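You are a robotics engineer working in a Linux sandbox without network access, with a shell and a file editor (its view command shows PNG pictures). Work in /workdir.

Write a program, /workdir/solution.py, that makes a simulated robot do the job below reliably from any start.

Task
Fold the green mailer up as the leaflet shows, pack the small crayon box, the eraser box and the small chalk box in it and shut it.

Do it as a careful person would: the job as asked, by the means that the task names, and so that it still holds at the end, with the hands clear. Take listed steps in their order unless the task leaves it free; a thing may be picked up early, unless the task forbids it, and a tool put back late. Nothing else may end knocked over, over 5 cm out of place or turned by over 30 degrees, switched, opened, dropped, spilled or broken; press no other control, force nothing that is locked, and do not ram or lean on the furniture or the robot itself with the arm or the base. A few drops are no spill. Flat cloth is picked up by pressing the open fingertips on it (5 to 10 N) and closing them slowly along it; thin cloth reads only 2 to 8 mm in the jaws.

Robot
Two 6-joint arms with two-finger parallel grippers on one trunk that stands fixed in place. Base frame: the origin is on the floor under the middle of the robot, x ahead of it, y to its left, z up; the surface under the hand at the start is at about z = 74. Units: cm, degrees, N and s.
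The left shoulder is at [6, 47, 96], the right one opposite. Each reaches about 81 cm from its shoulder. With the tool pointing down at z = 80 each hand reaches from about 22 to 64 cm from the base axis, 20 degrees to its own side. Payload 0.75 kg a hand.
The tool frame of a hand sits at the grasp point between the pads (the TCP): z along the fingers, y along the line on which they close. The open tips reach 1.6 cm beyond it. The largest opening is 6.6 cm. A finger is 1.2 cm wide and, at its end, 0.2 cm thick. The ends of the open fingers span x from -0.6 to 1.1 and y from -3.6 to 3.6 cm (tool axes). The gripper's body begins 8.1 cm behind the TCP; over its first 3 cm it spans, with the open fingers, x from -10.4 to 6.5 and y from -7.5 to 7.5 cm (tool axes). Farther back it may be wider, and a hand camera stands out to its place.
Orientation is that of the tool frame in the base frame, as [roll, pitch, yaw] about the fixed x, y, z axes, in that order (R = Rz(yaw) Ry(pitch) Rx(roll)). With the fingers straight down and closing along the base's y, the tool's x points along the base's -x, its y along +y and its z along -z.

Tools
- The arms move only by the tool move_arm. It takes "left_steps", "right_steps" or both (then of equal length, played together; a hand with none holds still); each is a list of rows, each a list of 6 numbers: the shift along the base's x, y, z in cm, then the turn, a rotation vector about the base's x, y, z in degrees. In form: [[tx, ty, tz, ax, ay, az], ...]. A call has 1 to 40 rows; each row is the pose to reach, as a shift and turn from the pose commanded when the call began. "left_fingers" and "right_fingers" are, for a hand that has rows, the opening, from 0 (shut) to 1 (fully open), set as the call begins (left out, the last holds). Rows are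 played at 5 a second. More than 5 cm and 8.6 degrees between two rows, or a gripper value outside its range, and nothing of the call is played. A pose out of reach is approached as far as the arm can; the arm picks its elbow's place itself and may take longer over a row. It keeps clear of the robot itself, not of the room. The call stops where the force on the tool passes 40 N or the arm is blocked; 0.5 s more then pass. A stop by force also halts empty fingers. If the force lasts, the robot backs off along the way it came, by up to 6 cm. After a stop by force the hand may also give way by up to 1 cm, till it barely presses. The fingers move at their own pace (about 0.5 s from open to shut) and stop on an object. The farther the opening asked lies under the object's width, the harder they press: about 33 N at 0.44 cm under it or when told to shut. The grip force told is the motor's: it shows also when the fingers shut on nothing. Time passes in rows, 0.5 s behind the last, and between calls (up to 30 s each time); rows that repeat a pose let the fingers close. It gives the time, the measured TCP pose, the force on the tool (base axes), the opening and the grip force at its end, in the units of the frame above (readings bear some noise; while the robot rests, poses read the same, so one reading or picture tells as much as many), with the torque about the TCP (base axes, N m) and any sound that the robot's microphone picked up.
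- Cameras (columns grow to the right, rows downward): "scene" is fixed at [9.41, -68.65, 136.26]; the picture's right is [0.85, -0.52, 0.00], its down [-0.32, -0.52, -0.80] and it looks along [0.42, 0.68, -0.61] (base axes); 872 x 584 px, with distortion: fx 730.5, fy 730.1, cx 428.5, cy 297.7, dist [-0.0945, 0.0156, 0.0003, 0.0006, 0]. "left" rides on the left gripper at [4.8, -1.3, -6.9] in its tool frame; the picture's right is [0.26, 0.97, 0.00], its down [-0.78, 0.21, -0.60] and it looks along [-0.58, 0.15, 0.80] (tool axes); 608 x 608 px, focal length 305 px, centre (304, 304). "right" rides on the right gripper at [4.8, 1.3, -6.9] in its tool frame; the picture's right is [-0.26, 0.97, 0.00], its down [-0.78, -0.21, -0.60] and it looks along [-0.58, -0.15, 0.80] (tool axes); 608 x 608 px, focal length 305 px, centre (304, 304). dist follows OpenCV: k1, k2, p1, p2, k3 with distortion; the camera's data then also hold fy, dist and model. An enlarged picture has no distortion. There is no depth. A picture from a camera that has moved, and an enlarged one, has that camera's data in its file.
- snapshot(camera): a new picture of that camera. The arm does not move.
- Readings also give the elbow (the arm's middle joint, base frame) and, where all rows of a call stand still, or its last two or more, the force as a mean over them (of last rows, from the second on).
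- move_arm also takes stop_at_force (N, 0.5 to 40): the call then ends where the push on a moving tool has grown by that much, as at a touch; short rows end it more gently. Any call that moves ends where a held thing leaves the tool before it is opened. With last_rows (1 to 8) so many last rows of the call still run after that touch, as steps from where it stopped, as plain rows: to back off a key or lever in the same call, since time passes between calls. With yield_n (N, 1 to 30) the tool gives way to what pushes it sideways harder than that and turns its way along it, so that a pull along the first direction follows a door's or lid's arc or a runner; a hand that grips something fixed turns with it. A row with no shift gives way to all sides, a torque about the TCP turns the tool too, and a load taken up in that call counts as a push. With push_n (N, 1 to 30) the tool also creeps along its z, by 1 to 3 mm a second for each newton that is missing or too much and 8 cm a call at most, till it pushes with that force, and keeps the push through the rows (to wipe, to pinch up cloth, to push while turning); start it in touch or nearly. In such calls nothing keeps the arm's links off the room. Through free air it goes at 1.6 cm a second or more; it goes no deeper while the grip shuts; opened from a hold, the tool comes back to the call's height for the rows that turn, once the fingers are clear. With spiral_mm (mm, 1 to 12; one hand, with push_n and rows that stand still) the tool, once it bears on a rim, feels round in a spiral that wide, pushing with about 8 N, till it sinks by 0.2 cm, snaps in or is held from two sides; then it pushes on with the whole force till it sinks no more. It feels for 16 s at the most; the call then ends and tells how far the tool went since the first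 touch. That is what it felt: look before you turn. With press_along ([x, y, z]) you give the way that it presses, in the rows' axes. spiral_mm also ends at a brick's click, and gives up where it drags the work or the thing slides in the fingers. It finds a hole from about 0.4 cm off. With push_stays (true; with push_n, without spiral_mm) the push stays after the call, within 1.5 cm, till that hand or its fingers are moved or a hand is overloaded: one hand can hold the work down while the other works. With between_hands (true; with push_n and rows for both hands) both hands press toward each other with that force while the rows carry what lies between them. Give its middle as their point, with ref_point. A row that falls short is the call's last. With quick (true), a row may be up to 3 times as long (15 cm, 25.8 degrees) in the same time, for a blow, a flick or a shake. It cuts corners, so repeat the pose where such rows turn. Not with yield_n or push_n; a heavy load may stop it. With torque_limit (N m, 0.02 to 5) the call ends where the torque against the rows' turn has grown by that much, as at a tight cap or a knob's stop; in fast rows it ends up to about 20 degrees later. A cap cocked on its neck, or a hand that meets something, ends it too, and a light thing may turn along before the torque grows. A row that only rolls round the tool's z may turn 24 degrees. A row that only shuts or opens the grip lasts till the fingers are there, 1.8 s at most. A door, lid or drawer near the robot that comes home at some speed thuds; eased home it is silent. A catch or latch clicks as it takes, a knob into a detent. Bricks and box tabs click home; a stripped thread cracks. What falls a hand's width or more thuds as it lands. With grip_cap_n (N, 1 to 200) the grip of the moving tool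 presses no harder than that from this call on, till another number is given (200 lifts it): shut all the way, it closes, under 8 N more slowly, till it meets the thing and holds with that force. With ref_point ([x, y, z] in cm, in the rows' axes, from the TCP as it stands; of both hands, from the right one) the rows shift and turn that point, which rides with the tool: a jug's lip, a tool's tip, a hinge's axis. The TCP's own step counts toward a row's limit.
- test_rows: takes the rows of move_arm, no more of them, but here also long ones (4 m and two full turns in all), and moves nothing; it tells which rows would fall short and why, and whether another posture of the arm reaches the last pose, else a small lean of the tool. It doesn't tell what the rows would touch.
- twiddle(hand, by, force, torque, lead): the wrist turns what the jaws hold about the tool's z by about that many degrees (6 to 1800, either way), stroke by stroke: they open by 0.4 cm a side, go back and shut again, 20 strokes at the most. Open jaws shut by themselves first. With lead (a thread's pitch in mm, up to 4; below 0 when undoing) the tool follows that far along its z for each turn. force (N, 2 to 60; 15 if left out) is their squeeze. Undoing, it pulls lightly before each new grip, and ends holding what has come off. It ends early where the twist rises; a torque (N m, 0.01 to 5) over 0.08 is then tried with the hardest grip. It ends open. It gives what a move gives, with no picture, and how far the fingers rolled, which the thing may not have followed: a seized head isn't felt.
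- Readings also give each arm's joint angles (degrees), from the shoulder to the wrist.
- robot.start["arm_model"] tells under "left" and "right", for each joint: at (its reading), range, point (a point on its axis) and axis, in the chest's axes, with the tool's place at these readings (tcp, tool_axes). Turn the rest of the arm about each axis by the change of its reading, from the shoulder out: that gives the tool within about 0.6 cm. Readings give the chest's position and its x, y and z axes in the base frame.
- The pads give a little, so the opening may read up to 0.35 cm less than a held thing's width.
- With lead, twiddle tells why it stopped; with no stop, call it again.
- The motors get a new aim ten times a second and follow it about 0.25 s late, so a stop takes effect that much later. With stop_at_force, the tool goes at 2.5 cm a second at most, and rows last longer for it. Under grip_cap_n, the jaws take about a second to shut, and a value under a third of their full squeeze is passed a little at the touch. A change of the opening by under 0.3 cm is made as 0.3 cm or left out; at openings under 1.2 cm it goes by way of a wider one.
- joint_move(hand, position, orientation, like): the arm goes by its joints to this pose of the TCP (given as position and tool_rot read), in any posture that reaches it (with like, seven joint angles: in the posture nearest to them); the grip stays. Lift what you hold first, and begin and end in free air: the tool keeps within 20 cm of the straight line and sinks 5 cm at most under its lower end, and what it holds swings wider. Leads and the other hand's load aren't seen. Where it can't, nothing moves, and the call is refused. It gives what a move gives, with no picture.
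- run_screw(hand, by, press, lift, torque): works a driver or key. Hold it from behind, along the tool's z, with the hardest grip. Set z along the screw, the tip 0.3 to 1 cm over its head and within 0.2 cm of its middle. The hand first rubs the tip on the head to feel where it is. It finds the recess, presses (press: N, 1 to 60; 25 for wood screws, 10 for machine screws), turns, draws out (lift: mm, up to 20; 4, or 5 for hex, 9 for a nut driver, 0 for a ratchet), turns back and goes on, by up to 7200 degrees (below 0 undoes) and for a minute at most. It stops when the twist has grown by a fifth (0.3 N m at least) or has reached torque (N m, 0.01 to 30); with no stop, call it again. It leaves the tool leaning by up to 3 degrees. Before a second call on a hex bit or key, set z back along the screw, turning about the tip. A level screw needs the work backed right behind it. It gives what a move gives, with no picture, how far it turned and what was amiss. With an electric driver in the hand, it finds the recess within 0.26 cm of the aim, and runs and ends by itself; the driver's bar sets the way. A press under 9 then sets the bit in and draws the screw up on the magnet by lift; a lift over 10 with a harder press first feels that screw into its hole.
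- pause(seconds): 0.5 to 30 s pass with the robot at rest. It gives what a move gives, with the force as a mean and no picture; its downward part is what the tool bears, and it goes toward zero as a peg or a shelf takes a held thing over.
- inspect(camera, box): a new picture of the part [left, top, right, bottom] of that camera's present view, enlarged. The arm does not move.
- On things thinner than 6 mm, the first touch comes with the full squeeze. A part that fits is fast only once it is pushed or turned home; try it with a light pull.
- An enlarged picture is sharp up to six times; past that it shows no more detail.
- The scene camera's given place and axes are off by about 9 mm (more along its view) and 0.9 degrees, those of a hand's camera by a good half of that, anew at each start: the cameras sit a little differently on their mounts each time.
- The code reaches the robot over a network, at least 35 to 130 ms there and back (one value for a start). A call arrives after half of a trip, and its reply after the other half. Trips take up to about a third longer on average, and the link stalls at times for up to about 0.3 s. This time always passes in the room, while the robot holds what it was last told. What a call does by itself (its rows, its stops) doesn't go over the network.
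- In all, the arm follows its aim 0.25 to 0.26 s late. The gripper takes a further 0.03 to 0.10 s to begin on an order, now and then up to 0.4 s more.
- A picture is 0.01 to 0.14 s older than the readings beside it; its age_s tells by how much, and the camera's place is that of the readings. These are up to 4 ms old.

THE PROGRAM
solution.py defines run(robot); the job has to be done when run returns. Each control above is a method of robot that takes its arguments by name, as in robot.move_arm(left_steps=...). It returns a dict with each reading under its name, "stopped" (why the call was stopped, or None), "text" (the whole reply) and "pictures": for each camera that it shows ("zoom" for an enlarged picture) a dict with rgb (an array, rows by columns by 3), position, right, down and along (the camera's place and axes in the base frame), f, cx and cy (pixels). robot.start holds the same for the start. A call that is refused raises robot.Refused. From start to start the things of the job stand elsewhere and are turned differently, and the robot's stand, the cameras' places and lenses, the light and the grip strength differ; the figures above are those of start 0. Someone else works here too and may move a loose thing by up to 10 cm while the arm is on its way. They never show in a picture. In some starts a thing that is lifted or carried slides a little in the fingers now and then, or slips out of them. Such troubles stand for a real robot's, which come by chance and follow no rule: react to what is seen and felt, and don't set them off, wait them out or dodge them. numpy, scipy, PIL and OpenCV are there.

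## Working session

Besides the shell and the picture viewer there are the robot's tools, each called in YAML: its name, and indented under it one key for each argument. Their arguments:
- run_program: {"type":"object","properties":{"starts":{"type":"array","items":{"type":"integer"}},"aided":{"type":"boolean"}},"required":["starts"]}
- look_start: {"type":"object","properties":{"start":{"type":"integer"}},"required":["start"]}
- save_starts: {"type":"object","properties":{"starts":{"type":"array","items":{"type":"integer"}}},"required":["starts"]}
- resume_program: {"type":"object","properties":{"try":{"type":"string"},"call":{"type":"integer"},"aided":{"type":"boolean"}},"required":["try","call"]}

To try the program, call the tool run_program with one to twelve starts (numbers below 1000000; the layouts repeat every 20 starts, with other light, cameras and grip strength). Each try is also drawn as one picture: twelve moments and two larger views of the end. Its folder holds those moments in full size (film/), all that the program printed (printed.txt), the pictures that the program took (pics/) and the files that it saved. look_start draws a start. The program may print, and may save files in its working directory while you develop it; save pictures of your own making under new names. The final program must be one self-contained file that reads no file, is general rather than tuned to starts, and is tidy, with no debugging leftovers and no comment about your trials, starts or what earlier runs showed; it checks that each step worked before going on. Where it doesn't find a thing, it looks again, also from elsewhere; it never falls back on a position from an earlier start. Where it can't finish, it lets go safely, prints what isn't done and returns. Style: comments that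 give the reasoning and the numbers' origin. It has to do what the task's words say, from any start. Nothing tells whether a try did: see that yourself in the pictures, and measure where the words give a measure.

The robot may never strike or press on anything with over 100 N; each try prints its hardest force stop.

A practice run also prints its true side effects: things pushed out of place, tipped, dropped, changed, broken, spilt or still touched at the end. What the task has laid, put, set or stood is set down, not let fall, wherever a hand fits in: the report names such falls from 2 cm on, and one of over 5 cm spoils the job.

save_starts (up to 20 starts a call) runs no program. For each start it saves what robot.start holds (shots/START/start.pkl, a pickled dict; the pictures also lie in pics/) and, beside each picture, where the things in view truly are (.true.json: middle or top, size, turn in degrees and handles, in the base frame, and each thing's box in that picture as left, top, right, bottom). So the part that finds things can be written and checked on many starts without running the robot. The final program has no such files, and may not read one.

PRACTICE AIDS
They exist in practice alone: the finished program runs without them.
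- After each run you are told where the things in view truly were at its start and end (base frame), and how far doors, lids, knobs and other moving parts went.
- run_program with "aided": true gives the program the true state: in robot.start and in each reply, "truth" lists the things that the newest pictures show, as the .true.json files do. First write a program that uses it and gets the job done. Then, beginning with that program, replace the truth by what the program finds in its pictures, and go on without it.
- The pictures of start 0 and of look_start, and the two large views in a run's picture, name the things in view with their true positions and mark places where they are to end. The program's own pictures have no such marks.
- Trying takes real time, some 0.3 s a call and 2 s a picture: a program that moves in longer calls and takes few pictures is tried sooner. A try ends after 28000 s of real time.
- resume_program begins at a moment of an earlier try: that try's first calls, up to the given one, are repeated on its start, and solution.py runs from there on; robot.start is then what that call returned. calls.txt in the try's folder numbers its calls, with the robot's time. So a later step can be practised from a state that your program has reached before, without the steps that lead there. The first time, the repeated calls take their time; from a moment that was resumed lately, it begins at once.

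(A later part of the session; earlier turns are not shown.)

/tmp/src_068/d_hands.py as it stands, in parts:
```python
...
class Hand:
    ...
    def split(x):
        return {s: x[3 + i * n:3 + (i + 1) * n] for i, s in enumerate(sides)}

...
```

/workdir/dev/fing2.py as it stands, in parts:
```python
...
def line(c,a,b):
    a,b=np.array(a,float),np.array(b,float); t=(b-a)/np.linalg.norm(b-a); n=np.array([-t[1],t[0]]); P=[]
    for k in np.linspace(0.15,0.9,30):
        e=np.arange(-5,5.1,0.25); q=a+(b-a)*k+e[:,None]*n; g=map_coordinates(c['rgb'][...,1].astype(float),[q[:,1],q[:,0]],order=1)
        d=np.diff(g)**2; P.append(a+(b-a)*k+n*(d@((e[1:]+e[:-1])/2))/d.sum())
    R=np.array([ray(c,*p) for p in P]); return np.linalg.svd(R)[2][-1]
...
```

View /workdir/runs/087_start71/film.png

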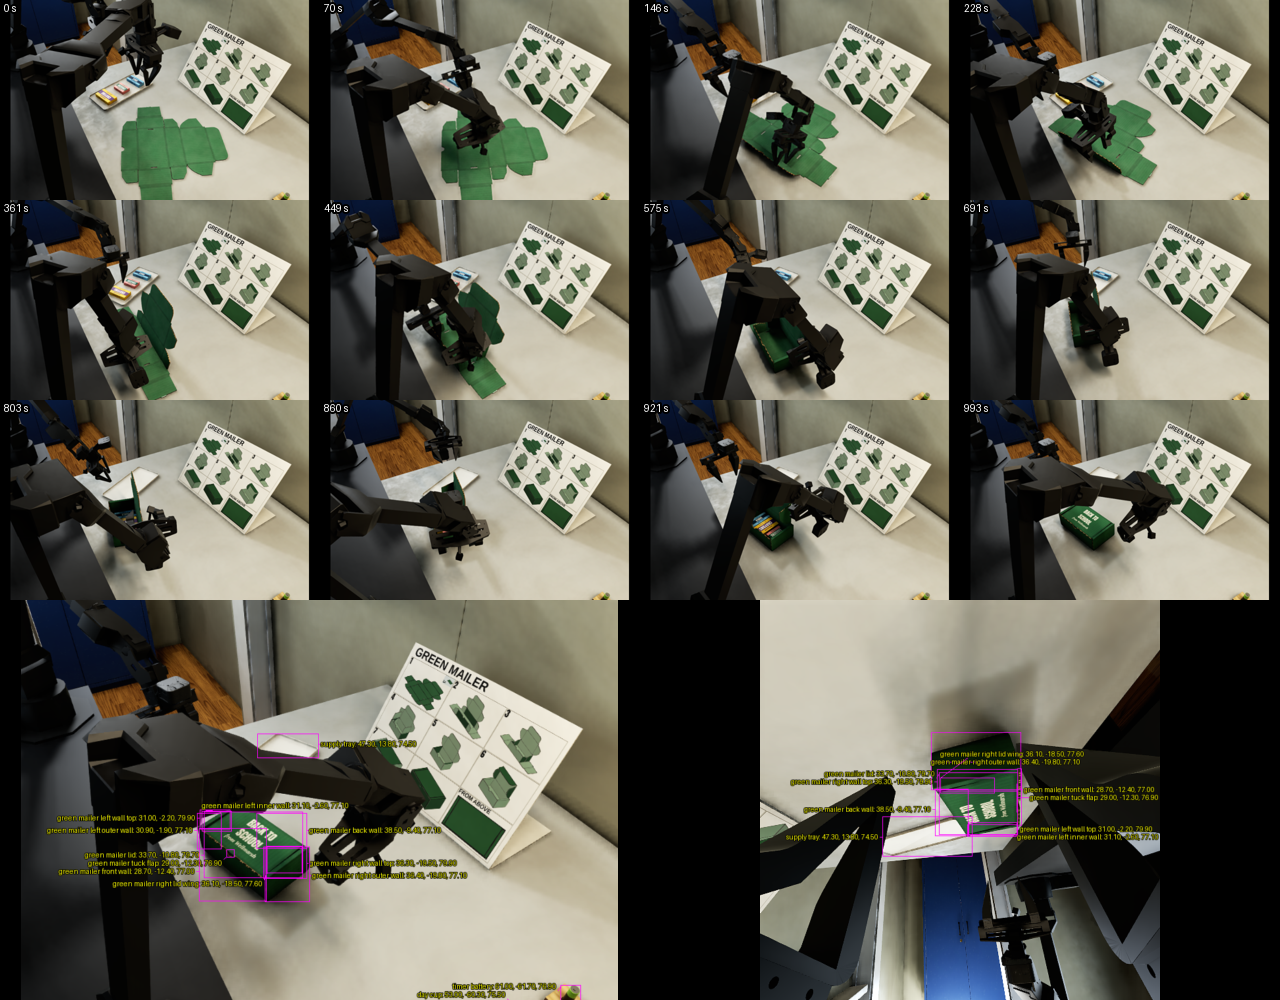

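```bash
cd /workdir && ls runs/087_start71 runs/087_start71/film && ls runs/087_start71/pics | wc -l && head -80 runs/087_start71/calls.txt | cut -c1-200
```

```text
runs/087_start71:
calls.txt
film
film.png
pics
printed.txt
solution.py

runs/087_start71/film:
00_0s.png
01_70s.png
02_146s.png
03_228s.png
04_361s.png
05_449s.png
06_575s.png
07_691s.png
08_803s.png
09_860s.png
10_921s.png
11_993s.png
326
1 3.2 s move_arm
2 3.2 s snapshot
3 5.4 s move_arm
4 5.5 s snapshot
5 8.7 s move_arm
6 8.7 s snapshot
7 12.0 s move_arm
8 12.1 s snapshot
9 15.8 s move_arm
10 15.9 s snapshot
11 19.1 s move_arm
12 19.2 s snapshot
13 22.1 s move_arm
14 22.2 s snapshot
15 25.2 s move_arm
16 25.3 s snapshot
17 28.7 s move_arm
18 28.8 s snapshot
19 31.4 s move_arm
20 35.0 s move_arm
21 35.1 s snapshot
22 38.5 s move_arm
23 38.6 s snapshot
24 41.8 s move_arm
25 41.8 s snapshot
26 45.9 s move_arm
27 45.9 s snapshot
28 49.0 s move_arm
29 49.1 s snapshot
30 52.4 s move_arm
31 52.4 s snapshot
32 55.6 s move_arm
33 55.7 s snapshot
34 59.3 s move_arm
35 59.3 s snapshot
36 63.3 s move_arm
37 63.4 s snapshot
38 69.8 s move_arm
39 69.8 s snapshot
40 70.0 s snapshot
41 70.1 s snapshot
42 72.3 s move_arm
43 73.5 s move_arm
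44 76.6 s move_arm
45 77.8 s move_arm
46 80.2 s move_arm
47 80.3 s snapshot
48 80.4 s snapshot
49 80.5 s snapshot
50 83.1 s move_arm
51 83.2 s snapshot
52 83.5 s snapshot
53 83.6 s snapshot
54 85.8 s move_arm
55 86.9 s move_arm
56 89.1 s move_arm
57 90.1 s move_arm
58 92.5 s move_arm
59 92.6 s snapshot
60 92.7 s snapshot
61 92.9 s snapshot
62 94.7 s move_arm
63 94.7 s snapshot
64 94.9 s snapshot
65 95.0 s snapshot
66 97.2 s move_arm
67 98.4 s move_arm
68 100.4 s move_arm
69 101.3 s move_arm
70 103.7 s move_arm
71 103.8 s snapshot
72 104.0 s snapshot
73 104.1 s snapshot
74 106.8 s move_arm
75 110.8 s move_arm
76 110.9 s snapshot
77 111.0 s snapshot
78 111.1 s snapshot
79 113.4 s move_arm
80 114.3 s move_arm
```

```bash
cd /workdir && ls runs/087_start71/pics | grep -c scene; ls runs/087_start71/pics | tr '\n' ' ' | cut -c1-3000; cat dev/mont.py; cat runs/087_start71/printed.txt
```

```text
102
000_left.json 000_left.png 000_right.json 000_right.png 000_scene.json 000_scene.png 002_scene.json 002_scene.png 004_right.json 004_right.png 007_right.json 007_right.png 009_right.json 009_right.png 012_right.json 012_right.png 014_right.json 014_right.png 017_right.json 017_right.png 019_right.json 019_right.png 022_right.json 022_right.png 026_left.json 026_left.png 028_left.json 028_left.png 031_left.json 031_left.png 033_left.json 033_left.png 036_left.json 036_left.png 038_left.json 038_left.png 041_left.json 041_left.png 043_left.json 043_left.png 046_scene.json 046_scene.png 049_scene.json 049_scene.png 050_left.json 050_left.png 051_right.json 051_right.png 058_scene.json 058_scene.png 059_left.json 059_left.png 060_right.json 060_right.png 062_scene.json 062_scene.png 063_left.json 063_left.png 064_right.json 064_right.png 071_scene.json 071_scene.png 072_left.json 072_left.png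 073_right.json 073_right.png 075_scene.json 075_scene.png 076_left.json 076_left.png 077_right.json 077_right.png 084_scene.json 084_scene.png 085_left.json 085_left.png 086_right.json 086_right.png 090_scene.json 090_scene.png 091_left.json 091_left.png 092_right.json 092_right.png 106_scene.json 106_scene.png 107_left.json 107_left.png 108_right.json 108_right.png 125_scene.json 125_scene.png 126_left.json 126_left.png 127_right.json 127_right.png 129_scene.json 129_scene.png 130_left.json 130_left.png 131_right.json 131_right.png 138_scene.json 138_scene.png 139_left.json 139_left.png 140_right.json 140_right.png 143_scene.json 143_scene.png 144_left.json 144_left.png 145_right.json 145_right.png 160_scene.json 160_scene.png 161_left.json 161_left.png 162_right.json 162_right.png 177_scene.json 177_scene.png 178_left.json 178_left.png 179_right.json 179_right.png 187_scene.json 187_scene.png 188_left.json 188_left.png 189_right.json 189_right.png 192_scene.json 192_scene.png 193_left.json 193_left.png 194_right.json 194_right.png 209_scene.json 209_scene.png 210_left.json 210_left.png 211_right.json 211_right.png 223_scene.json 223_scene.png 224_left.json 224_left.png 225_right.json 225_right.png 235_scene.json 235_scene.png 236_left.json 236_left.png 237_right.json 237_right.png 239_scene.json 239_scene.png 240_left.json 240_left.png 241_right.json 241_right.png 247_scene.json 247_scene.png 248_left.json 248_left.png 259_scene.json 259_scene.png 260_left.json 260_left.png 267_scene.json 267_scene.png 268_left.json 268_left.png 269_right.json 269_right.png 275_scene.json 275_scene.png 276_right.json 276_right.png 287_scene.json 287_scene.png 288_right.json 288_right.png 294_scene.json 294_scene.png 295_left.json 295_left.png 296_right.json 296_right.png 302_scene.json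 302_scene.png 303_right.json 303_right.png 311_scene.json 311_scene.png 312_right.json 312_right.png 314_scene.json 314_scene.png 315_right.json 315_right.png 325_scene.json 325_scene.png 326_right.json 326_right.png 334_scene.json 334_scene.png 335_left.json 335_left.png 336_right.json 336_righ
import sys,cv2,numpy as np,glob
def mont(files,out,cols=3,w=600):
    ims=[]
    for f in files:
        i=cv2.imread(f) if isinstance(f,str) else f
        i=cv2.resize(i,(w,int(w*i.shape[0]/i.shape[1])),interpolation=cv2.INTER_AREA)
        if isinstance(f,str): cv2.putText(i,f.split('/')[-1][:-4],(4,16),0,0.55,(0,255,255),2)
        ims.append(i)
    rows=[]
    for k in range(0,len(ims),cols):
        r=ims[k:k+cols]; h=max(i.shape[0] for i in r)
        r=[cv2.copyMakeBorder(i,0,h-i.shape[0],0,0,0) for i in r]+[np.zeros((h,w,3),np.uint8)]*(cols-len(r))
        rows.append(np.hstack(r))
    cv2.imwrite(out,np.vstack(rows))
if __name__=='__main__':
    cols,w=int(sys.argv[1]),int(sys.argv[2]); mont(sys.argv[3:],'/workdir/pics/m.png',cols,w)
The mailer is folded, packed and shut.
```

```bash
cd /workdir && cat src/z_run.py src/g_work.py
```

```text
from l_close import *

# ----------------------------------------------------------------------------------------------
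# The job, in the leaflet's order
# ----------------------------------------------------------------------------------------------


def find_mailer(work):
    work.box = survey(work)


STEPS = [
    ("find the flat mailer", find_mailer),
    ("fold the front wall up", raise_front),
    ("fold the back wall up", raise_back),
    ("fold the left ears in", fold_ears, "left"),
    ("fold the right ears in", fold_ears, "right"),
    ("roll the right side wall", fold_side, "right"),
    ("roll the left side wall", fold_side, "left"),
    *((f"pack the {item.name}", pack, item) for item in ITEMS),
    ("leave the wings room beside the boxes", make_room),
    ("fold the left wing in", fold_wing, "left"),
    ("fold the right wing in", fold_wing, "right"),
    ("fold the tuck", fold_tuck),
    ("shut the lid", shut_lid),
]


def attempt(work, name, step, *arguments):
    """Each step first looks at what is left of it, so it can be begun again after trouble,
    which includes a picture that gives a fit nothing to work on."""
    for again in range(6):
        try:
            if again and work.box:
                work.recover()
            step(work, *arguments)
            return True
        except (Trouble, ValueError, cv2.error) as trouble:
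            log("TROUBLE", trouble)
            print(f"Trouble at '{name}': {trouble}")
            stop_here()
    return False


def give_up(work, steps):
    try:
        if work.box:
            work.withdraw()
        work.move({s: hand.tip.shifted(0, 0, max(0, 98 - hand.tip.p[2])) for s, hand in work.hands.items()}, step=2)
    except Trouble as trouble:
        print("The hands may not be clear:", trouble)
    print("Not done:", "; ".join(name for name, *_ in steps))


def run(robot):
    work = Work(robot)
    for k, step in enumerate(STEPS):
        if not attempt(work, *step):
            return give_up(work, STEPS[k:])
    print("The mailer is folded, packed and shut.")
from f_survey import *

# ----------------------------------------------------------------------------------------------
# Working on the mailer. Poses from here on are in the mailer's axes; they are written for the
# right hand and mirrored for the left.
# ----------------------------------------------------------------------------------------------

END = {"left": "L", "right": "R"}

# Fingers straight down, named by the side that the hand's camera is on.
CAM_LEFT, CAM_FRONT, CAM_RIGHT, CAM_BACK = (rz(a) @ DOWN for a in (0, 90, 180, -90))

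# From here a hand's camera has the whole mailer in view, also with the lid upright.
WATCH = Pose((21, 0, 13), ry(25) @ CAM_RIGHT)

# Where a hand takes a panel to hold the mailer (flat coordinates), and the creases' angles then.
GRIPS = {
    "front": (Pose((3.5, -7.75, 0), rx(90) @ ry(28) @ CAM_LEFT), dict(front=84)),
    "lid": (Pose((7.0, 14.15, 0), attitude((-sin(55), -cos(55), 0), (-cos(55), sin(55), 0))), dict(back=92, lid=0)),
    "tuck": (Pose((6.2, 23.73, 0), attitude((-sin(75), -cos(75), 0), (-cos(75), sin(75), 0))), dict(back=90, lid=0, tuck=0)),
}

# A crease gives back a third of its fold, and takes about 5 s to set.
SETTING_ROWS = 24


def sided(side, pose):
    if side == "right":
        return pose
    mirror = np.diag([-1.0, 1, 1])
    return Pose(mirror @ pose.p, mirror @ pose.R @ np.diag([1.0, -1, 1]))


def finger_at(point, R, opening, outward):
    """Tip pose that puts the inner edge of one fingertip on `point`: that of the finger on the `outward` side."""
    y = R[:, 1] * np.sign(R[:, 1] @ np.asarray(outward, float))
    return Pose(np.asarray(point, float) - y * opening / 2, R)


def grip(side, part, angles):
    return sided(side, folded(angles)[part] @ GRIPS[part][0])


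class Work(Rig):
    """The robot and what it believes of the mailer: its pose `box` and its creases' `angles`."""

    def __init__(self, robot):
        super().__init__(robot)
        self.box, self.angles = None, dict.fromkeys(NAMES[1:], 0.0)
        self.cast, self.curled, self.laid = np.zeros(2), set(), set()

    def go(self, paths, fingers=None, **options):
        self.move({s: [self.box @ p for p in (path if isinstance(path, list) else [path])] for s, path in paths.items()},
                  fingers, **options)

    def at(self, side):
        return self.box.inv() @ self.hands[side].aim

    def tip(self, side):
        return self.box.inv() @ self.hands[side].tip

    def lag(self, side, most):
        """By how much a pushing hand stays behind its aim."""
        lag = self.at(side).p - self.tip(side).p
        return lag * min(1, most / (np.linalg.norm(lag) + 1e-9))

    def swing(self, side, start, goal):
        return [self.box.inv() @ p for p in self.hands[side].swing(self.box @ start, self.box @ goal)]

    def route(self, side, goal):
        """Waypoints to `goal` that do all turning beyond the hand's own end of the mailer."""
        def outside(pose):
            x, y, z = sided(side, pose).p
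            return Pose((-SIDE[side] * max(x, 21), max(y, -3), max(z, 11)), pose.R)

        start = outside(self.at(side))
        return [start] + self.swing(side, start, outside(goal)) + [goal]

    def travel(self, side, goal, opening):
        self.go({side: self.route(side, goal)}, {side: opening}, free=True)

    def look(self, *creases, hands=tuple(SIDE), or_else=()):
        """Fits the model anew. The named creases may be far from what was believed, and `or_else` lists
        other sets of angles that the last action may have left. Returns how far the mailer has moved."""
        views, fits = [self.view(c) for c in ("scene", *hands) if c not in self.holding], []
        for other in ({}, *or_else):
            pose, angles = climb(views, self.box, {**self.angles, **other}, creases)
            doubts = {n: 6 if n in creases else 2 for n in angles}
            fits.append(Fit([copy(v) for v in views], pose, angles, (0.6, 0.6, 0.01, 0.01, 0.01, 2), (0.1, 0.2), doubts))
        fit = max(fits, key=lambda f: f.support - len(f.against))
        note(self, views, creases, fits, fit)
        check(fit.support > 80 and fit.agreement > 0.5, "the mailer does not look as it should")
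        moved = vec(1, 0.2) @ self.box.gap(fit.pose)
        self.box, self.angles = on_table(*fit.pose.p[:2], fit.pose.yaw), fit.angles
        return moved

    def approach(self, side, goal, opening, *creases):
        """Goes to `goal`, just short of the work, and looks from there."""
        self.travel(side, goal, opening)
        check(self.look(*creases) < 3, "the mailer has moved")

    def watch(self, *sides):
        self.go({s: self.route(s, sided(s, WATCH)) for s in sides}, dict.fromkeys(sides, FULL_OPENING), free=True)

    def open_and_leave(self, side, opening, distance=8):
        tip = self.tip(side)
        self.holding.pop(side, None)
        self.go({side: tip}, {side: opening}, rest=2, grip_cap_n=200)
        self.go({side: backed(tip, distance)}, step=2, free=True)

    def shut_on_card(self, side, pose):
        """The card reads 0.2 cm between the pads."""
        self.go({side: pose}, {side: 0}, rest=3, grip_cap_n=200)
        check(0.08 < self.hands[side].opening < 0.5, "the fingers missed the card")

    def let_go(self):
        for side, part in list(self.holding.items()):
            if part == "front":
                # Friction keeps the wall up to 11 degrees beyond where it springs to: it is left at the inner end of that band.
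                self.go({side: [grip(side, part, dict(front=a)) for a in (92, 88)]}, step=1)
                self.angles["front"] = 86
            self.open_and_leave(side, 3.5)
            self.watch(side)

    def hold(self, side, part, place):
        """The hand takes the mailer by that panel, slides it to `place` and keeps it down on the table."""
        if self.holding.get(side) != part:
            self.let_go()
            self.approach(side, backed(grip(side, part, self.angles), 8), 3.0 if part == "front" else 5.0, "front", "back")
            pose = grip(side, part, self.angles)
            self.go({side: [backed(pose, 5), pose]}, step=2, free=True)
            self.shut_on_card(side, pose)
            self.holding[side] = part
            self.angles.update(GRIPS[part][1])
            self.go({side: grip(side, part, self.angles).shifted(0, 0, -0.1 - self.hands[side].depth(5))}, step=1)
        if not near(self.box, place, 1.0, 3):
            in_hand = self.hands[side].tip.inv() @ self.box
            try:
                self.move({side: place @ self.at(side)}, step=2)
            finally:
                box = self.hands[side].tip @ in_hand
                self.box = on_table(*box.p[:2], box.yaw)
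            check(self.hands[side].opening > 0.08, "the mailer slipped out of the fingers")

    def withdraw(self):
        """Both hands let go of the mailer and draw back along their fingers, the holding one last."""
        for side in sorted(SIDE, key=lambda s: s in self.holding):
            x, y, z = self.tip(side).p
            if abs(x) < 20 and abs(y) < 27 and z < 22 or z < 6:
                self.open_and_leave(side, max(self.hands[side].opening, 2.5 * (self.hands[side].opening > 0.08)))
            self.holding.pop(side, None)

    def recover(self):
        """After trouble the hands get clear, and the mailer is looked at afresh."""
        self.withdraw()
        if self.angles["back"] < 20:
            self.move({s: hand.swing(hand.aim, park(s)) for s, hand in self.hands.items()}, free=True)
            blank, share = find_blank([self.view("scene")])
            self.box = blank if share > 0.6 else self.box
        else:
            with suppress(Trouble):
                self.look(*NAMES[1:], hands=())
            self.watch(*SIDE)
        self.look(*NAMES[1:])
```

```bash
cd /workdir && cat > /tmp/m.py <<'E'
import sys,glob,cv2,numpy as np
sys.path.insert(0,'/workdir/dev')
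fs=sorted(glob.glob('runs/087_start71/pics/*_scene.png'),key=lambda f:int(f.split('/')[-1].split('_')[0]))
ims=[]
for f in fs[10:80]:
    i=cv2.imread(f)[130:370,200:480]
    i=cv2.resize(i,(175,150),interpolation=cv2.INTER_AREA)
    cv2.putText(i,f.split('/')[-1][:3],(4,16),0,0.55,(0,255,255),2); ims.append(i)
cv2.imwrite('pics/m.png',np.vstack([np.hstack(ims[k:k+10]) for k in range(0,70,10)]))
E
python3 /tmp/m.py
```

```text
Traceback (most recent call last):
  File "/tmp/m.py", line 9, in <module>
    cv2.imwrite('pics/m.png',np.vstack([np.hstack(ims[k:k+10]) for k in range(0,70,10)]))
                                        ~~~~~~~~~^^^^^^^^^^^^^
ValueError: need at least one array to concatenate
```

View /workdir/pics/m.png

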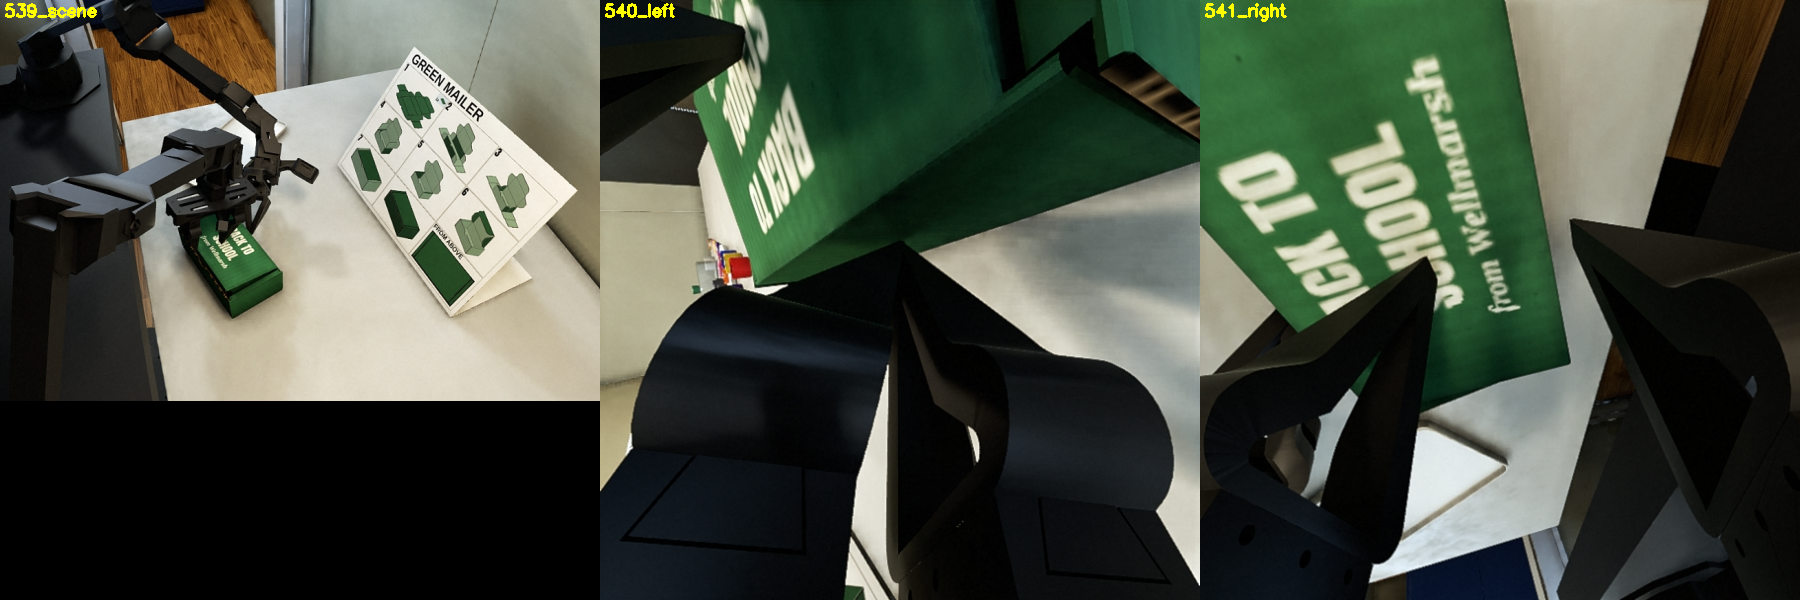

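```bash
cd /workdir && cat src/h_walls.py src/i_sides.py
```

```text
from g_work import *

# ----------------------------------------------------------------------------------------------
# The front and the back wall
# ----------------------------------------------------------------------------------------------

# The blank is worked on here, clear of the tray and the leaflet, and turned so that the gripper's
# rail, which reaches 16 cm in front of the middle, keeps off the robot's platform.
FLAT = on_table(32.8, -20.5, -65)
TURNED = on_table(32.8, -20.5, -71)

OUTLINE = np.pad(np.vstack([p["outline"] for p in PANELS.values()]), ((0, 0), (0, 1)))

# Where a fingertip can press on the blank: outer and inner side walls, wings, bottom, lid and tuck.
SPOTS = [(s * x, y) for x, y in ((12.3, 0), (18.5, 0), (10.5, 16), (6, 0)) for s in (-1, 1)] + [(0, -2), (0, 16), (0, 23.5)]


def place_for(yaw):
    """Where the blank, so turned, lies between the platform (x 17) and the tray (y 2)."""
    outline = on_table(0, 0, yaw)(OUTLINE)
    return on_table(max(FLAT.p[0], 18 - outline[:, 0].min()), 1.1 - outline[:, 1].max(), yaw)


def drag_ways(work, side, goal):
    """For each spot that the hand reaches all the way to `goal`, its tip poses (base frame), leaning outward."""
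    ways = {}
    for spot in SPOTS:
        for lean in (45, 35, 25):
            R = rz(-90) @ sided(side, Pose(R=ry(lean) @ CAM_RIGHT)).R
            path = [Pose(work.box.toward(goal, t)((*spot, CARD / 2)), R) for t in np.linspace(0, 1, 4)]
            if all(map(work.hands[side].reaches, path)):
                ways[spot] = path
    return ways


def plan_drag(work):
    """The next stop on the way to FLAT, and the hands' paths. Two hands turn the blank best from spots about
    25 cm apart on both sides of its middle. Where the left can't join in, the right only shifts it."""
    def off_middle(*spots):
        return np.linalg.norm(np.mean(spots, 0) - (0, 3))

    turn = wrap(FLAT.yaw - work.box.yaw)
    for most in (40, 20):
        goal = FLAT if abs(turn) <= most else place_for(work.box.yaw + turn / np.ceil(abs(turn) / most))
        left, right = (drag_ways(work, side, goal) for side in ("left", "right"))
        pairs = [(a, b) for a in left for b in right if all(p.p[1] - q.p[1] > 14 for p, q in zip(left[a], right[b]))]
        if pairs:
            a, b = min(pairs, key=lambda k: abs(np.linalg.norm(np.subtract(*k)) - 25) + off_middle(*k))
            return goal, {"left": left[a], "right": right[b]}
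    goal = place_for(work.box.yaw)
    right = drag_ways(work, "right", goal)
    check(right, "the flat mailer is out of reach")
    return goal, {"right": right[min(right, key=off_middle)]}


def drag(work):
    """The pads grip the card better than the card does the table, so shut fingertips that press with 9 N steer it."""
    hands, (_, first) = work.hands, plan_drag(work)
    work.move({s: hands[s].swing(hands[s].aim, first[s][0].shifted(0, 0, 8) if s in first else park(s)) for s in SIDE},
              dict.fromkeys(SIDE, 0), free=True)
    moved = work.look()
    goal, paths = plan_drag(work)
    if moved > 4 or paths.keys() != first.keys():
        return
    work.move({s: p[0].shifted(0, 0, 0.8) for s, p in paths.items()}, free=True)
    paths = {s: [p.shifted(0, 0, -hands[s].depth(9)) for p in path] for s, path in paths.items()}
    work.move({s: p[0] for s, p in paths.items()}, step=1)
    work.move({s: p[1:] for s, p in paths.items()}, step=1.5)
    # The soft arms stay behind. That is made up for, but for the part with which they only pull at each other.
    lag = {s: np.clip(hands[s].aim.p - hands[s].tip.p, -1.5, 1.5) * (1, 1, 0) for s in SIDE}
    line = unit(hands["left"].tip.p - hands["right"].tip.p) * (len(paths) - 1)
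    strain = line * (line @ (lag["left"] - lag["right"])) / 2
    work.move({s: hands[s].aim.shifted(lag[s] - SIDE[s] * strain) for s in paths}, step=1)
    work.box = goal
    work.move({s: [hands[s].tip.shifted(0, 0, z) for z in (0, 1, 8)] for s in paths}, step=1.5, free=True)
    work.look()


def lies_ready(box):
    """The rail's corner, at (4.2, -16), has to pass the platform by more than the 1 cm that the robot itself keeps."""
    return near(box, FLAT, 2, 8) and box((4.2, -16, 0))[0] > 18.7


def lay_ready(work):
    for _ in range(9):
        if lies_ready(work.box):
            return
        drag(work)
    raise Trouble("the flat mailer did not follow the fingers")


def pinch_up(work, name, pinch, opening, guess, leans):
    """Raises a panel that lies flat or nearly so. One fingertip presses down just inside of its crease,
    the other shuts lightly on its free edge, and the hand leans about the first fingertip."""
    hand, angle = work.hands["right"], work.angles[name]

    def go(lean, width, fingers=None, **options):
        work.go({"right": pinch(lean, width).shifted(0, 0, -depth)}, fingers, **options)

    work.go({"right": pinch(leans[0], opening).shifted(0, 0, 0.7)}, {"right": opening}, free=True)
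    depth = hand.depth(14) + 0.15
    go(leans[0], opening, step=1)
    depth += np.clip(hand.depth(16) + work.lag("right", 2)[2], -0.4, 0.4)
    go(leans[0], guess, {"right": 0}, rest=5, grip_cap_n=10)
    # While the panel is still low, jaws that shut by a quarter have lost its edge. Later they shut as it tips over.
    least, lean = 0.75 * guess * (angle < 22), leans[0]
    for further in leans[1:]:
        if hand.opening >= least:
            lean = further
            go(lean, hand.opening, step=2)
    held = hand.opening >= least
    stands = held and hand.opening < 2
    if held:
        work.call("pause", seconds=5)
    lean = 5 if stands else lean / 2
    go(lean, hand.opening)
    # The press is eased first, or the opening fingers would shove the blank.
    eased = pinch(lean, hand.opening).shifted(0, 0, 0.2)
    work.go({"right": eased}, step=1)
    work.go({"right": eased}, {"right": hand.opening + (2.2 if stands else 0.8)}, rest=2, grip_cap_n=200)
    work.go({"right": eased.shifted(0, 0, 1.5)}, step=1)
    work.go({"right": pinch(5, opening).shifted(0, 0, 8)}, {"right": opening}, step=2, free=True)
    work.angles[name] = 70 if stands else angle + (20 if held else 5)
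    work.look(name, or_else=[{name: angle}])


def front_pinch(lean, opening):
    return finger_at((7, -4.85, CARD / 2), rx(2.5 - lean) @ CAM_RIGHT, opening, (0, 1, 0))


def front_fork(angle, radius=3.6):
    """Astride the front wall. The hand never leans toward the robot, or its rail would meet the platform."""
    return Pose(folded({"front": angle})["front"]((7, -5.15 - radius, 0)), rx(90 - max(angle, 90)) @ CAM_RIGHT)


def raise_front(work):
    for _ in range(8):
        angle = work.angles["front"]
        if angle > 50:
            break
        lay_ready(work)
        if work.tip("left").p[0] > -19 or work.tip("left").p[2] > 16:
            work.watch("left")
        if not near(work.at("right"), front_pinch(5, 6.6).shifted(0, 0, 8), 4, 20):
            work.approach("right", front_pinch(5, 6.6).shifted(0, 0, 8), 6.6, "front")
        pinch_up(work, "front", front_pinch, 6.6, 6.1 - angle / 20, (0, 14, 27, 40) if angle < 9 else (5, 20, 35, 50))
    check(work.angles["front"] > 40, "the front wall does not come up")
    for _ in range(3):
        if work.angles["front"] > 80:
            return work.watch("right")
        angle = work.angles["front"]
        if not near(work.at("right"), front_fork(angle).shifted(0, 0, 5), 4, 20):
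            work.approach("right", front_fork(angle).shifted(0, 0, 5), 4.5, "front")
        work.go({"right": [front_fork(angle).shifted(0, 0, z) for z in (4, 0)]}, {"right": 4.5}, step=2, free=True)
        work.shut_on_card("right", front_fork(max(angle, 85)))
        # At 147 degrees the ears' lower edges meet the side walls, and the rail nearly meets the blank.
        work.go({"right": [front_fork(a) for a in (105, 125, 147)]}, rest=SETTING_ROWS)
        work.go({"right": [front_fork(a) for a in (125, 105, 92)]})
        work.open_and_leave("right", 3.0, 5)
        work.angles["front"] = 87
        work.look("front")
    check(work.angles["front"] > 80, "the front wall does not stay up")


def ear_pinch(lean, opening):
    return finger_at((8.5, 7.6, CARD / 2), ry(2.5 - lean) @ CAM_FRONT, opening, (-1, 0, 0))


def ear_fork(back, ear, camera_below):
    """Grip on the right back ear. No single grip lets the wrist roll all the way, so there are two."""
    slant, x, radius, roll = (25, 11.2, 2.8, 1) if camera_below else (47, 11.3, 3.0, -1)
    R = attitude((-cos(slant), -sin(slant), 0), (roll * sin(slant), -roll * cos(slant), 0))
    return folded({"back": back, "earBR": ear})["earBR"] @ Pose((x, 5.15 + radius, 0), R)


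def approach_ear(work, goal, opening, *creases):
    """The right wrist can only follow the ear while the mailer lies within 6 degrees of TURNED."""
    if not near(work.box, TURNED, 2.5, 6):
        work.hold("right", "front", TURNED)
        work.let_go()
    work.approach("right", goal, opening, *creases)


def raise_back(work):
    """The back wall has no free edge, so it is raised by its right ear."""
    if work.angles["back"] < 40:
        for _ in range(6):
            if work.angles["earBR"] > 17 and near(work.box, TURNED, 3, 9):
                break
            approach_ear(work, ear_pinch(5, 5.8).shifted(0, 0, 8), 5.8, "earBR")
            if work.angles["earBR"] <= 17:
                pinch_up(work, "earBR", ear_pinch, 5.8, 5.3, (0, 16, 24, 32, 48))
        check(work.angles["earBR"] > 17, "the back ear does not come up")
        back = max(work.angles["back"], 0)
        # The fingers come at 55 degrees to keep the rail off the table; the lower one passes under the ear's edge.
        pose = ear_fork(back, 55 - back / 2, True)
        under = pose.shifted(-0.8 * folded({"back": back, "earBR": 55 - back / 2})["earBR"].R[:, 2])
        beyond = under.shifted(1.3, 0, 0.1)
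        work.go({"right": work.swing("right", work.at("right"), backed(beyond, 6))}, {"right": 3.6}, free=True)
        work.go({"right": [beyond, under]}, step=1.5, free=True)
        work.shut_on_card("right", pose)
        path = [ear_fork(a, e, True) for a, e in ((15, 45), (30, 35), (50, 20), (70, 5), (90, 0), (105, -10)) if a > back]
        work.go({"right": path}, rest=SETTING_ROWS)
        work.go({"right": [ear_fork(a, 0, True) for a in (85, 68)]})
        work.open_and_leave("right", 3.0, 6)
        work.angles.update(back=57, earBR=0)
    for _ in range(3):
        if work.angles["back"] > 72:
            return
        approach_ear(work, backed(ear_fork(max(work.angles["back"], 50), 0, False), 6), 3.5, "back", "earBR")
        check(work.angles["back"] > 40, "the back wall does not come up")
        pose = ear_fork(max(work.angles["back"], 50), work.angles["earBR"], False)
        work.go({"right": pose}, step=2, free=True)
        work.shut_on_card("right", pose)
        work.go({"right": [ear_fork(a, e, False) for a, e in ((90, 0), (120, -10), (142, -22))]}, rest=SETTING_ROWS)
        work.go({"right": [ear_fork(a, e, False) for a, e in ((120, -10), (100, 0), (88, 0))]})
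        work.open_and_leave("right", 3.0, 6)
        work.angles.update(back=82, earBR=-4)
        work.watch("right")
        work.look("back")
    check(work.angles["back"] > 72, "the back wall does not stay up")
from h_walls import *

# ----------------------------------------------------------------------------------------------
# Ears and side walls: one hand holds the mailer, the other works at its own end
# ----------------------------------------------------------------------------------------------

# For each wall's ear: the hand's lean, the height of the push, and (ear's angle, hand's turn) on the way.
EAR_PATHS = {"back": (50, 1.3, ((-25, 15), (0, 15), (45, 10), (90, 0), (115, -6), (136, -12))),
             "front": (30, 2.3, ((-25, 10), (0, 10), (45, 5), (90, 0), (115, 0), (134, 0), (146, 0)))}


def ear_name(wall, side):
    return "ear" + wall[0].upper() + END[side]


def ear_push(side, wall, wall_angle, angle, yaw):
    lean, height, _ = EAR_PATHS[wall]
    toward, ear = 1 if wall == "back" else -1, ear_name(wall, "right")
    point = folded({wall: wall_angle, ear: angle})[ear]((9 + 3.7, toward * (5.15 + height), -0.55))
    return sided(side, Pose(point, rz(toward * yaw) @ ry(lean) @ CAM_RIGHT))


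def fold_ears(work, side):
    """Shut fingers push each ear to 135 degrees, from where it springs back to about 76."""
    ears = [ear_name(wall, side) for wall in EAR_PATHS]
    for _ in range(3):
        todo = [wall for wall in EAR_PATHS if work.angles[ear_name(wall, side)] < 55]
        if not todo:
            return
        # The mailer is turned so that the working wrist stays clear of its stops and of its straight pose.
        work.hold(OTHER[side], "front", on_table(33, -20.3, -95 if side == "left" else -88))
        work.approach(side, sided(side, WATCH), FULL_OPENING, "back", *ears)
        for wall in todo:
            path = [ear_push(side, wall, work.angles[wall], *k) for k in EAR_PATHS[wall][2]]
            work.go({side: work.route(side, backed(path[0], 6)) + path[:1]}, {side: 0}, free=True)
            work.go({side: path[1:]}, step=1.5)
            work.go({side: path[-1].shifted(work.lag(side, 0.8))}, rest=SETTING_ROWS)
            work.go({side: path[4:1:-1] + [backed(path[2], 8)]}, step=1.5, free=True)
            work.angles[ear_name(wall, side)] = 0.58 * EAR_PATHS[wall][2][-1][0]
        work.watch(side)
        work.look(*ears)
    raise Trouble(f"the {side} ears do not stay in")


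def under_flap(side, x, z):
    return sided(side, finger_at((x, -1.5, z), ry(45) @ CAM_FRONT, FULL_OPENING, (1, 0, 0)))


def raise_flap(work, side):
    """The holding hand tips the mailer by 9 degrees, so that a finger gets under the flap. That finger stands
    the outer wall up and bends the rest over its top. It pushes close to the top, so that the first of the two
    creases there takes the fold: only then will the inner wall reach down to its slot."""
    holder, end = OTHER[side], END[side]
    work.approach(side, under_flap(side, 24, 8), FULL_OPENING, "front")
    level, edge = work.at(holder), vec(-9.3, 0, 0)
    tipped = sided(side, Pose(edge, ry(-9)) @ Pose(-edge) @ sided(side, level.shifted(0, 0, 0.5)))
    work.go({holder: tipped, side: under_flap(side, 24.5, 2.6)}, step=1.5)
    work.go({side: under_flap(side, 18, 1.9)}, step=1.5)
    # The fingertip stays at nearly one spot of the flap, bent or not: sliding down it, it would buckle the flap.
    bent = dict(topR=work.angles["top" + end], innerR=work.angles["inner" + end])
    arc = [under_flap(side, *folded({"outerR": a, **bent})["innerR"]((spot, 0, 0))[::2])
           for a, spot in ((18, 18.1), (38, 17.9), (55, 17.7), (72, 17.6), (88, 17.6))]
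    over = [under_flap(side, 9.3 - 2.7 * sin(a), 5.84 + 2.7 * cos(a)) for a in (25, 50, 75, 96)]
    work.go({holder: level, side: arc[0]}, step=1)
    work.go({side: arc[1:] + over}, step=1.5)
    work.go({side: over[-1].shifted(work.lag(side, 0.5) * (1, 0, 1))}, rest=SETTING_ROWS)
    work.go({side: [under_flap(side, *k) for k in ((7.4, 7.7), (9.3, 8.4), (13, 7.5), (19, 8))]}, step=2.5, free=True)
    work.angles.update({"outer" + end: 50, "top" + end: 55, "inner" + end: 8})
    work.watch(side)
    work.look("front", *(name + end for name in ("outer", "top", "inner")))


def astride(side, x, z, opening=FULL_OPENING, lean=0, roll=0, finger=-1):
    """The fingers on both sides of the side wall, placed by the inner (-1) or the outer (1) one. A hand that
    leans has to roll as well, or its wrist would meet its stop."""
    point = (x, -1.8 - (finger > 0) * roll / 18, z)
    return sided(side, finger_at(point, ry(lean) @ rz(-roll) @ CAM_BACK, opening, (finger, 0, 0)))


def lay_over(work, side):
    """The inner finger pushes on the flap, so that the outer wall stands up and the rest lies over the ears."""
    rest, top, inner = (work.angles[name + END[side]] for name in ("outer", "top", "inner"))

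    def on_inner(outer, lean, roll):
        x, _, z = folded(dict(outerR=outer, topR=top, innerR=inner))["innerR"]((19.0, 0, -0.3))
        return astride(side, x, z, lean=lean, roll=roll)

    start = on_inner(rest - 25, 8, 24)
    work.travel(side, start.shifted(-2 * SIDE[side], 0, 2), FULL_OPENING)
    path = [start, on_inner(rest, 8, 15), on_inner(rest / 2 + 48, 5, 0), on_inner(96, 5, 0), astride(side, 5.9, 4.9, lean=6)]
    work.go({side: path}, step=1.5)


def lay_over_curled(work, side):
    """A flap that has sprung out again stays curled, and pressing on it would drag the ears along.
    So the outer finger stands the wall up, while the inner one passes over the flap."""
    x, _, z = folded(dict(outerR=work.angles["outer" + END[side]]))["outerR"]((15.14, 0, 0))
    start, nearly = (astride(side, *k, lean=20, roll=27, finger=1) for k in ((x + 0.7, z - 0.7), (10.6, 4.6)))
    work.travel(side, start.shifted(0, 0, 4), FULL_OPENING)
    work.go({side: [start, nearly]}, step=1)
    work.go({side: astride(side, 9.4, 4.6, 3.9, 14, 14, finger=1)}, {side: 3.9}, step=1)


def clamp(work, side):
    """The jaws press the inner wall against the outer one; both and the ears between them then read 0.85 cm.
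    Its tab drags on the bottom and has to rise by 0.4 cm: so they grip low, and rock to lift the inner pad."""
    hand = work.hands[side]
    for _ in range(4):
        height = 0.9 + np.clip(work.lag(side, 2)[2], -0.5, 0)
        work.go({side: astride(side, 8.45, height, 0.85, -5)}, {side: 0}, step=1, rest=3, grip_cap_n=200)
        if hand.opening > 1.15:
            work.go({side: astride(side, 8.45, 1.0, 0.85, 7)}, step=1, rest=2)
        if not 1.15 < hand.opening < 3:
            break
        work.go({side: astride(side, 8.45, height, 0.85, 0)}, {side: hand.opening + 0.8}, step=1, rest=2)
    return 0.6 < hand.opening <= 1.15


def draw_down(work, side):
    """With a light grip the pads slide down the two walls, and take the inner one along till its tab clicks."""
    hand = work.hands[side]
    work.go({side: astride(side, 8.45, 0.9 - hand.depth(14), 0.85, -5)}, {side: 0}, step=0.5, rest=3, grip_cap_n=10)
    for squeeze in (12, 18):
        if "click" in work.heard:
            return
        work.go({side: astride(side, 8.45, 0.9, 0.85)}, {side: 1.6}, step=1, rest=2)
        work.go({side: astride(side, 8.45, 2.0, 0.85, 4)}, step=1)
        work.go({side: work.at(side)}, {side: 0}, rest=5, grip_cap_n=squeeze)
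        work.go({side: astride(side, 8.45, 1.2 - hand.depth(1.4 * squeeze), 0.85, -6)}, step=0.5, rest=2)


def roll_flap(work, side):
    """The inner finger pushes the inner wall down inside, and the jaws clamp it and draw it home."""
    end, hand = END[side], work.hands[side]
    (lay_over_curled if side in work.curled else lay_over)(work, side)
    work.curled.add(side)
    work.go({side: [astride(side, 5.9, 4.6, 3.9, 3), astride(side, 6.1, 1.6, 3.9)]}, {side: 3.9}, step=1)
    work.go({side: astride(side, 6.9, 0.9, 2.8, -5)}, {side: 2.8}, step=1)
    if clamp(work, side):
        draw_down(work, side)
    work.go({side: work.tip(side)}, {side: hand.opening + 2.2}, step=1, rest=2, grip_cap_n=200)
    work.go({side: [astride(side, 8.3, 8, 0.85), astride(side, 15, 10, 0.85, 10, 20)]}, free=True)
    work.angles.update({"outer" + end: 90, "top" + end: 80, "inner" + end: 100, "earF" + end: 90, "earB" + end: 90})


def press_home(work, side):
    """A press on the wall's top drives the tab through its slot; it clicks 0.5 cm below the first touch."""
    def above(x, z):
        return sided(side, Pose((x, -1.5, z), ry(50) @ CAM_FRONT))

    work.go({side: work.route(side, above(9, 8.5)) + [above(7.4, 6.3)]}, {side: 0}, free=True)
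    work.go({side: above(7.4, 5.2 - work.hands[side].depth(12))}, step=0.5, rest=2)
    work.go({side: [above(7.4, 6.5), above(9, 8.5)]}, step=1.5, free=True)
    work.angles.update({"top" + END[side]: 88, "inner" + END[side]: 92})


def fold_side(work, side):
    holder, end = OTHER[side], END[side]
    creases = [name + end for name in ("outer", "top", "inner")]
    work.heard = ""
    for _ in range(4):
        if work.angles["outer" + end] < 35:
            work.hold(holder, "lid", on_table(33, -20.3, -93))
            raise_flap(work, side)
            if work.angles["outer" + end] < 35:
                continue
        # With its flap up the mailer can come nearer to the tray, and so into the left arm's reach.
        work.hold(holder, "lid", on_table(33, -20.3, -93) if side == "right" else on_table(35, -10, -90))
        work.approach(side, sided(side, WATCH), 6.6, "front", *creases)
        if 35 <= work.angles["outer" + end] < 80:
            roll_flap(work, side)
            work.watch(side)
            work.look("front", *creases, or_else=[dict(zip(creases, (51, 48, 62)))])
        if work.angles["outer" + end] >= 80:
            press_home(work, side)
            if "click" in work.heard:
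                return
            set_front_upright(work, side)
    raise Trouble(f"the {side} side wall does not click home")


def set_front_upright(work, side):
    """The tab only finds its slot while the front wall stands upright, and that may have sunk outward."""
    def before(y, z):
        return sided(side, Pose((6, y, z), ry(15) @ CAM_BACK))

    work.go({side: work.route(side, before(-8.5, 7.5)) + [before(-8.5, 4.5)]}, {side: 0}, free=True)
    work.go({side: before(-5.7, 4.5)}, step=1, rest=2)
    work.go({side: [before(-8, 4.5), before(-8, 9)]}, step=2, free=True)
    work.angles["front"] = 90
```

```bash
cd /workdir && cat > /tmp/m.py <<'E'
import sys,glob,cv2,numpy as np
fs=sorted(glob.glob('runs/087_start71/pics/*_scene.png'),key=lambda f:int(f.split('/')[-1].split('_')[0]))
ims=[]
for f in fs[11:51]:
    i=cv2.imread(f)[130:400,200:500]
    i=cv2.resize(i,(220,198),interpolation=cv2.INTER_AREA)
    cv2.putText(i,f.split('/')[-1][:3],(4,16),0,0.55,(0,255,255),2); ims.append(i)
cv2.imwrite('pics/m.png',np.vstack([np.hstack(ims[k:k+8]) for k in range(0,40,8)]))
E
python3 /tmp/m.py
```

```text
(no output)
```

View /workdir/pics/m.png

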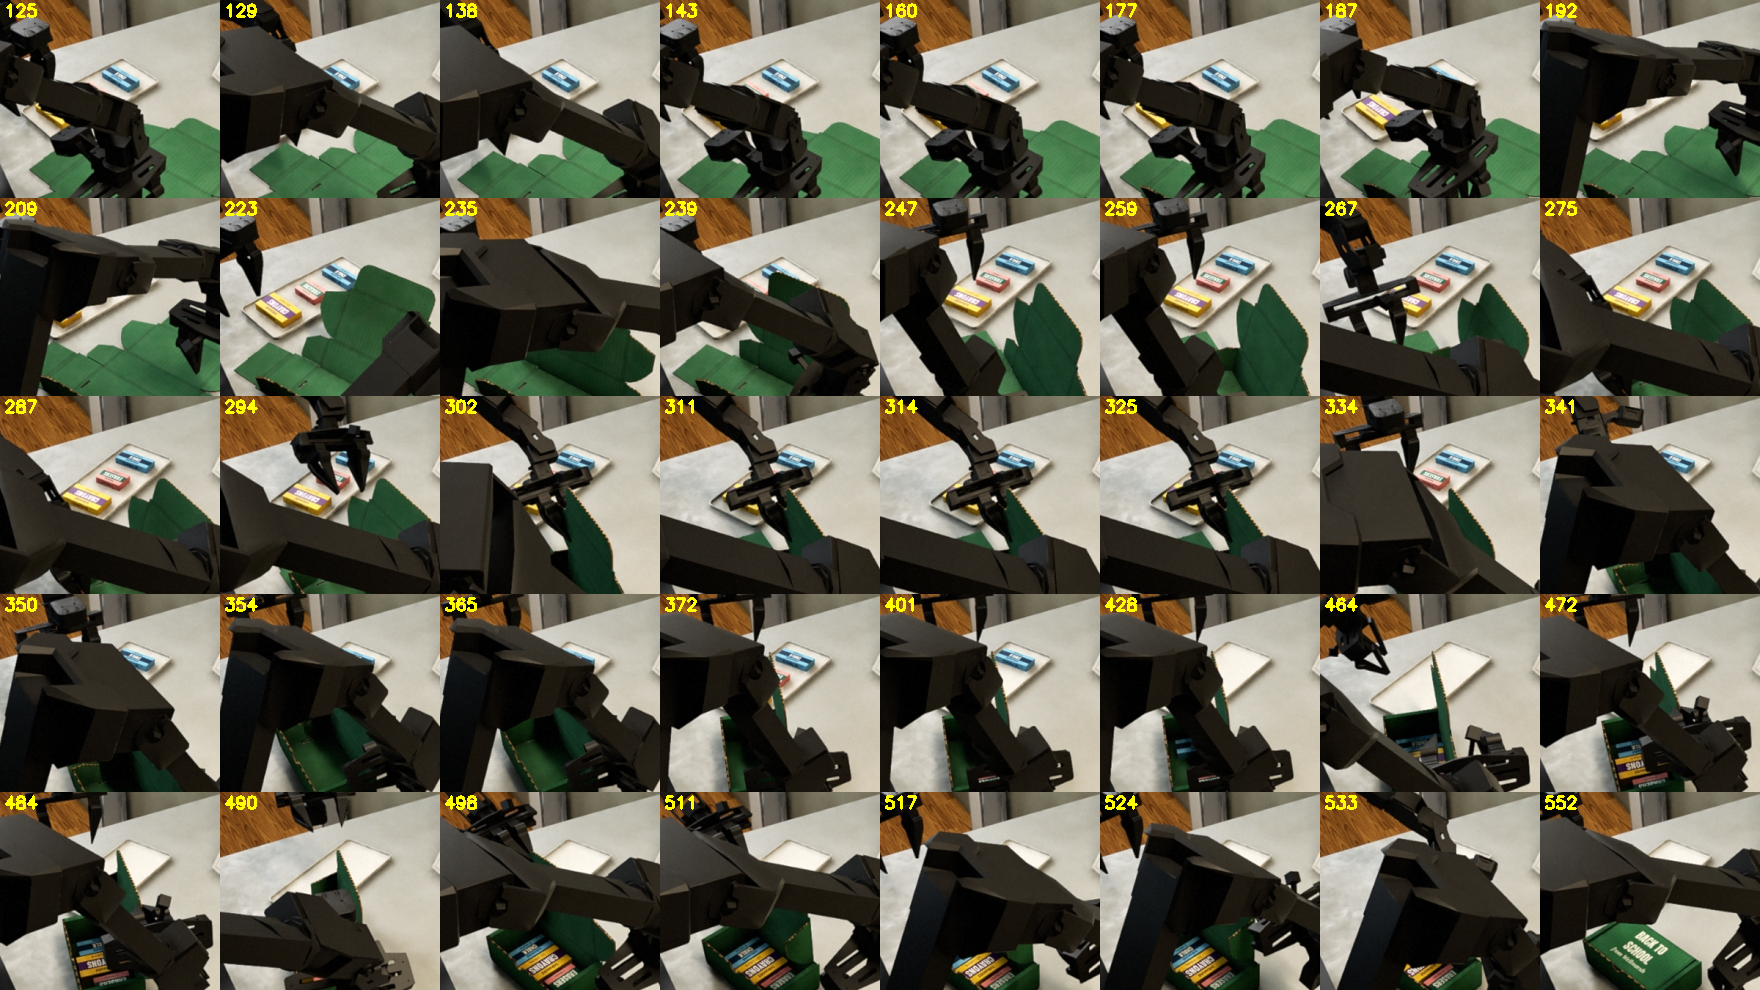

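```bash
cd /workdir && cat > /tmp/m.py <<'E'
import sys,glob,cv2,numpy as np
ims=[]
for n in sys.argv[1:]:
    f=f'runs/087_start71/pics/{int(n):03d}_scene.png'
    i=cv2.imread(f)[160:400,210:470]
    i=cv2.resize(i,(390,360),interpolation=cv2.INTER_CUBIC)
    for x in range(0,390,65): cv2.line(i,(x,0),(x,360),(255,0,255),1)
    for y in range(0,360,60): cv2.line(i,(0,y),(390,y),(255,0,255),1)
    cv2.putText(i,f.split('/')[-1][:3],(4,16),0,0.55,(0,255,255),2); ims.append(i)
cv2.imwrite('pics/m.png',np.vstack([np.hstack(ims[k:k+4]) for k in range(0,len(ims),4)]))
E
python3 /tmp/m.py 2 46 58 71 84 106 125 138 223 239 247 464
```

```text
(no output)
```

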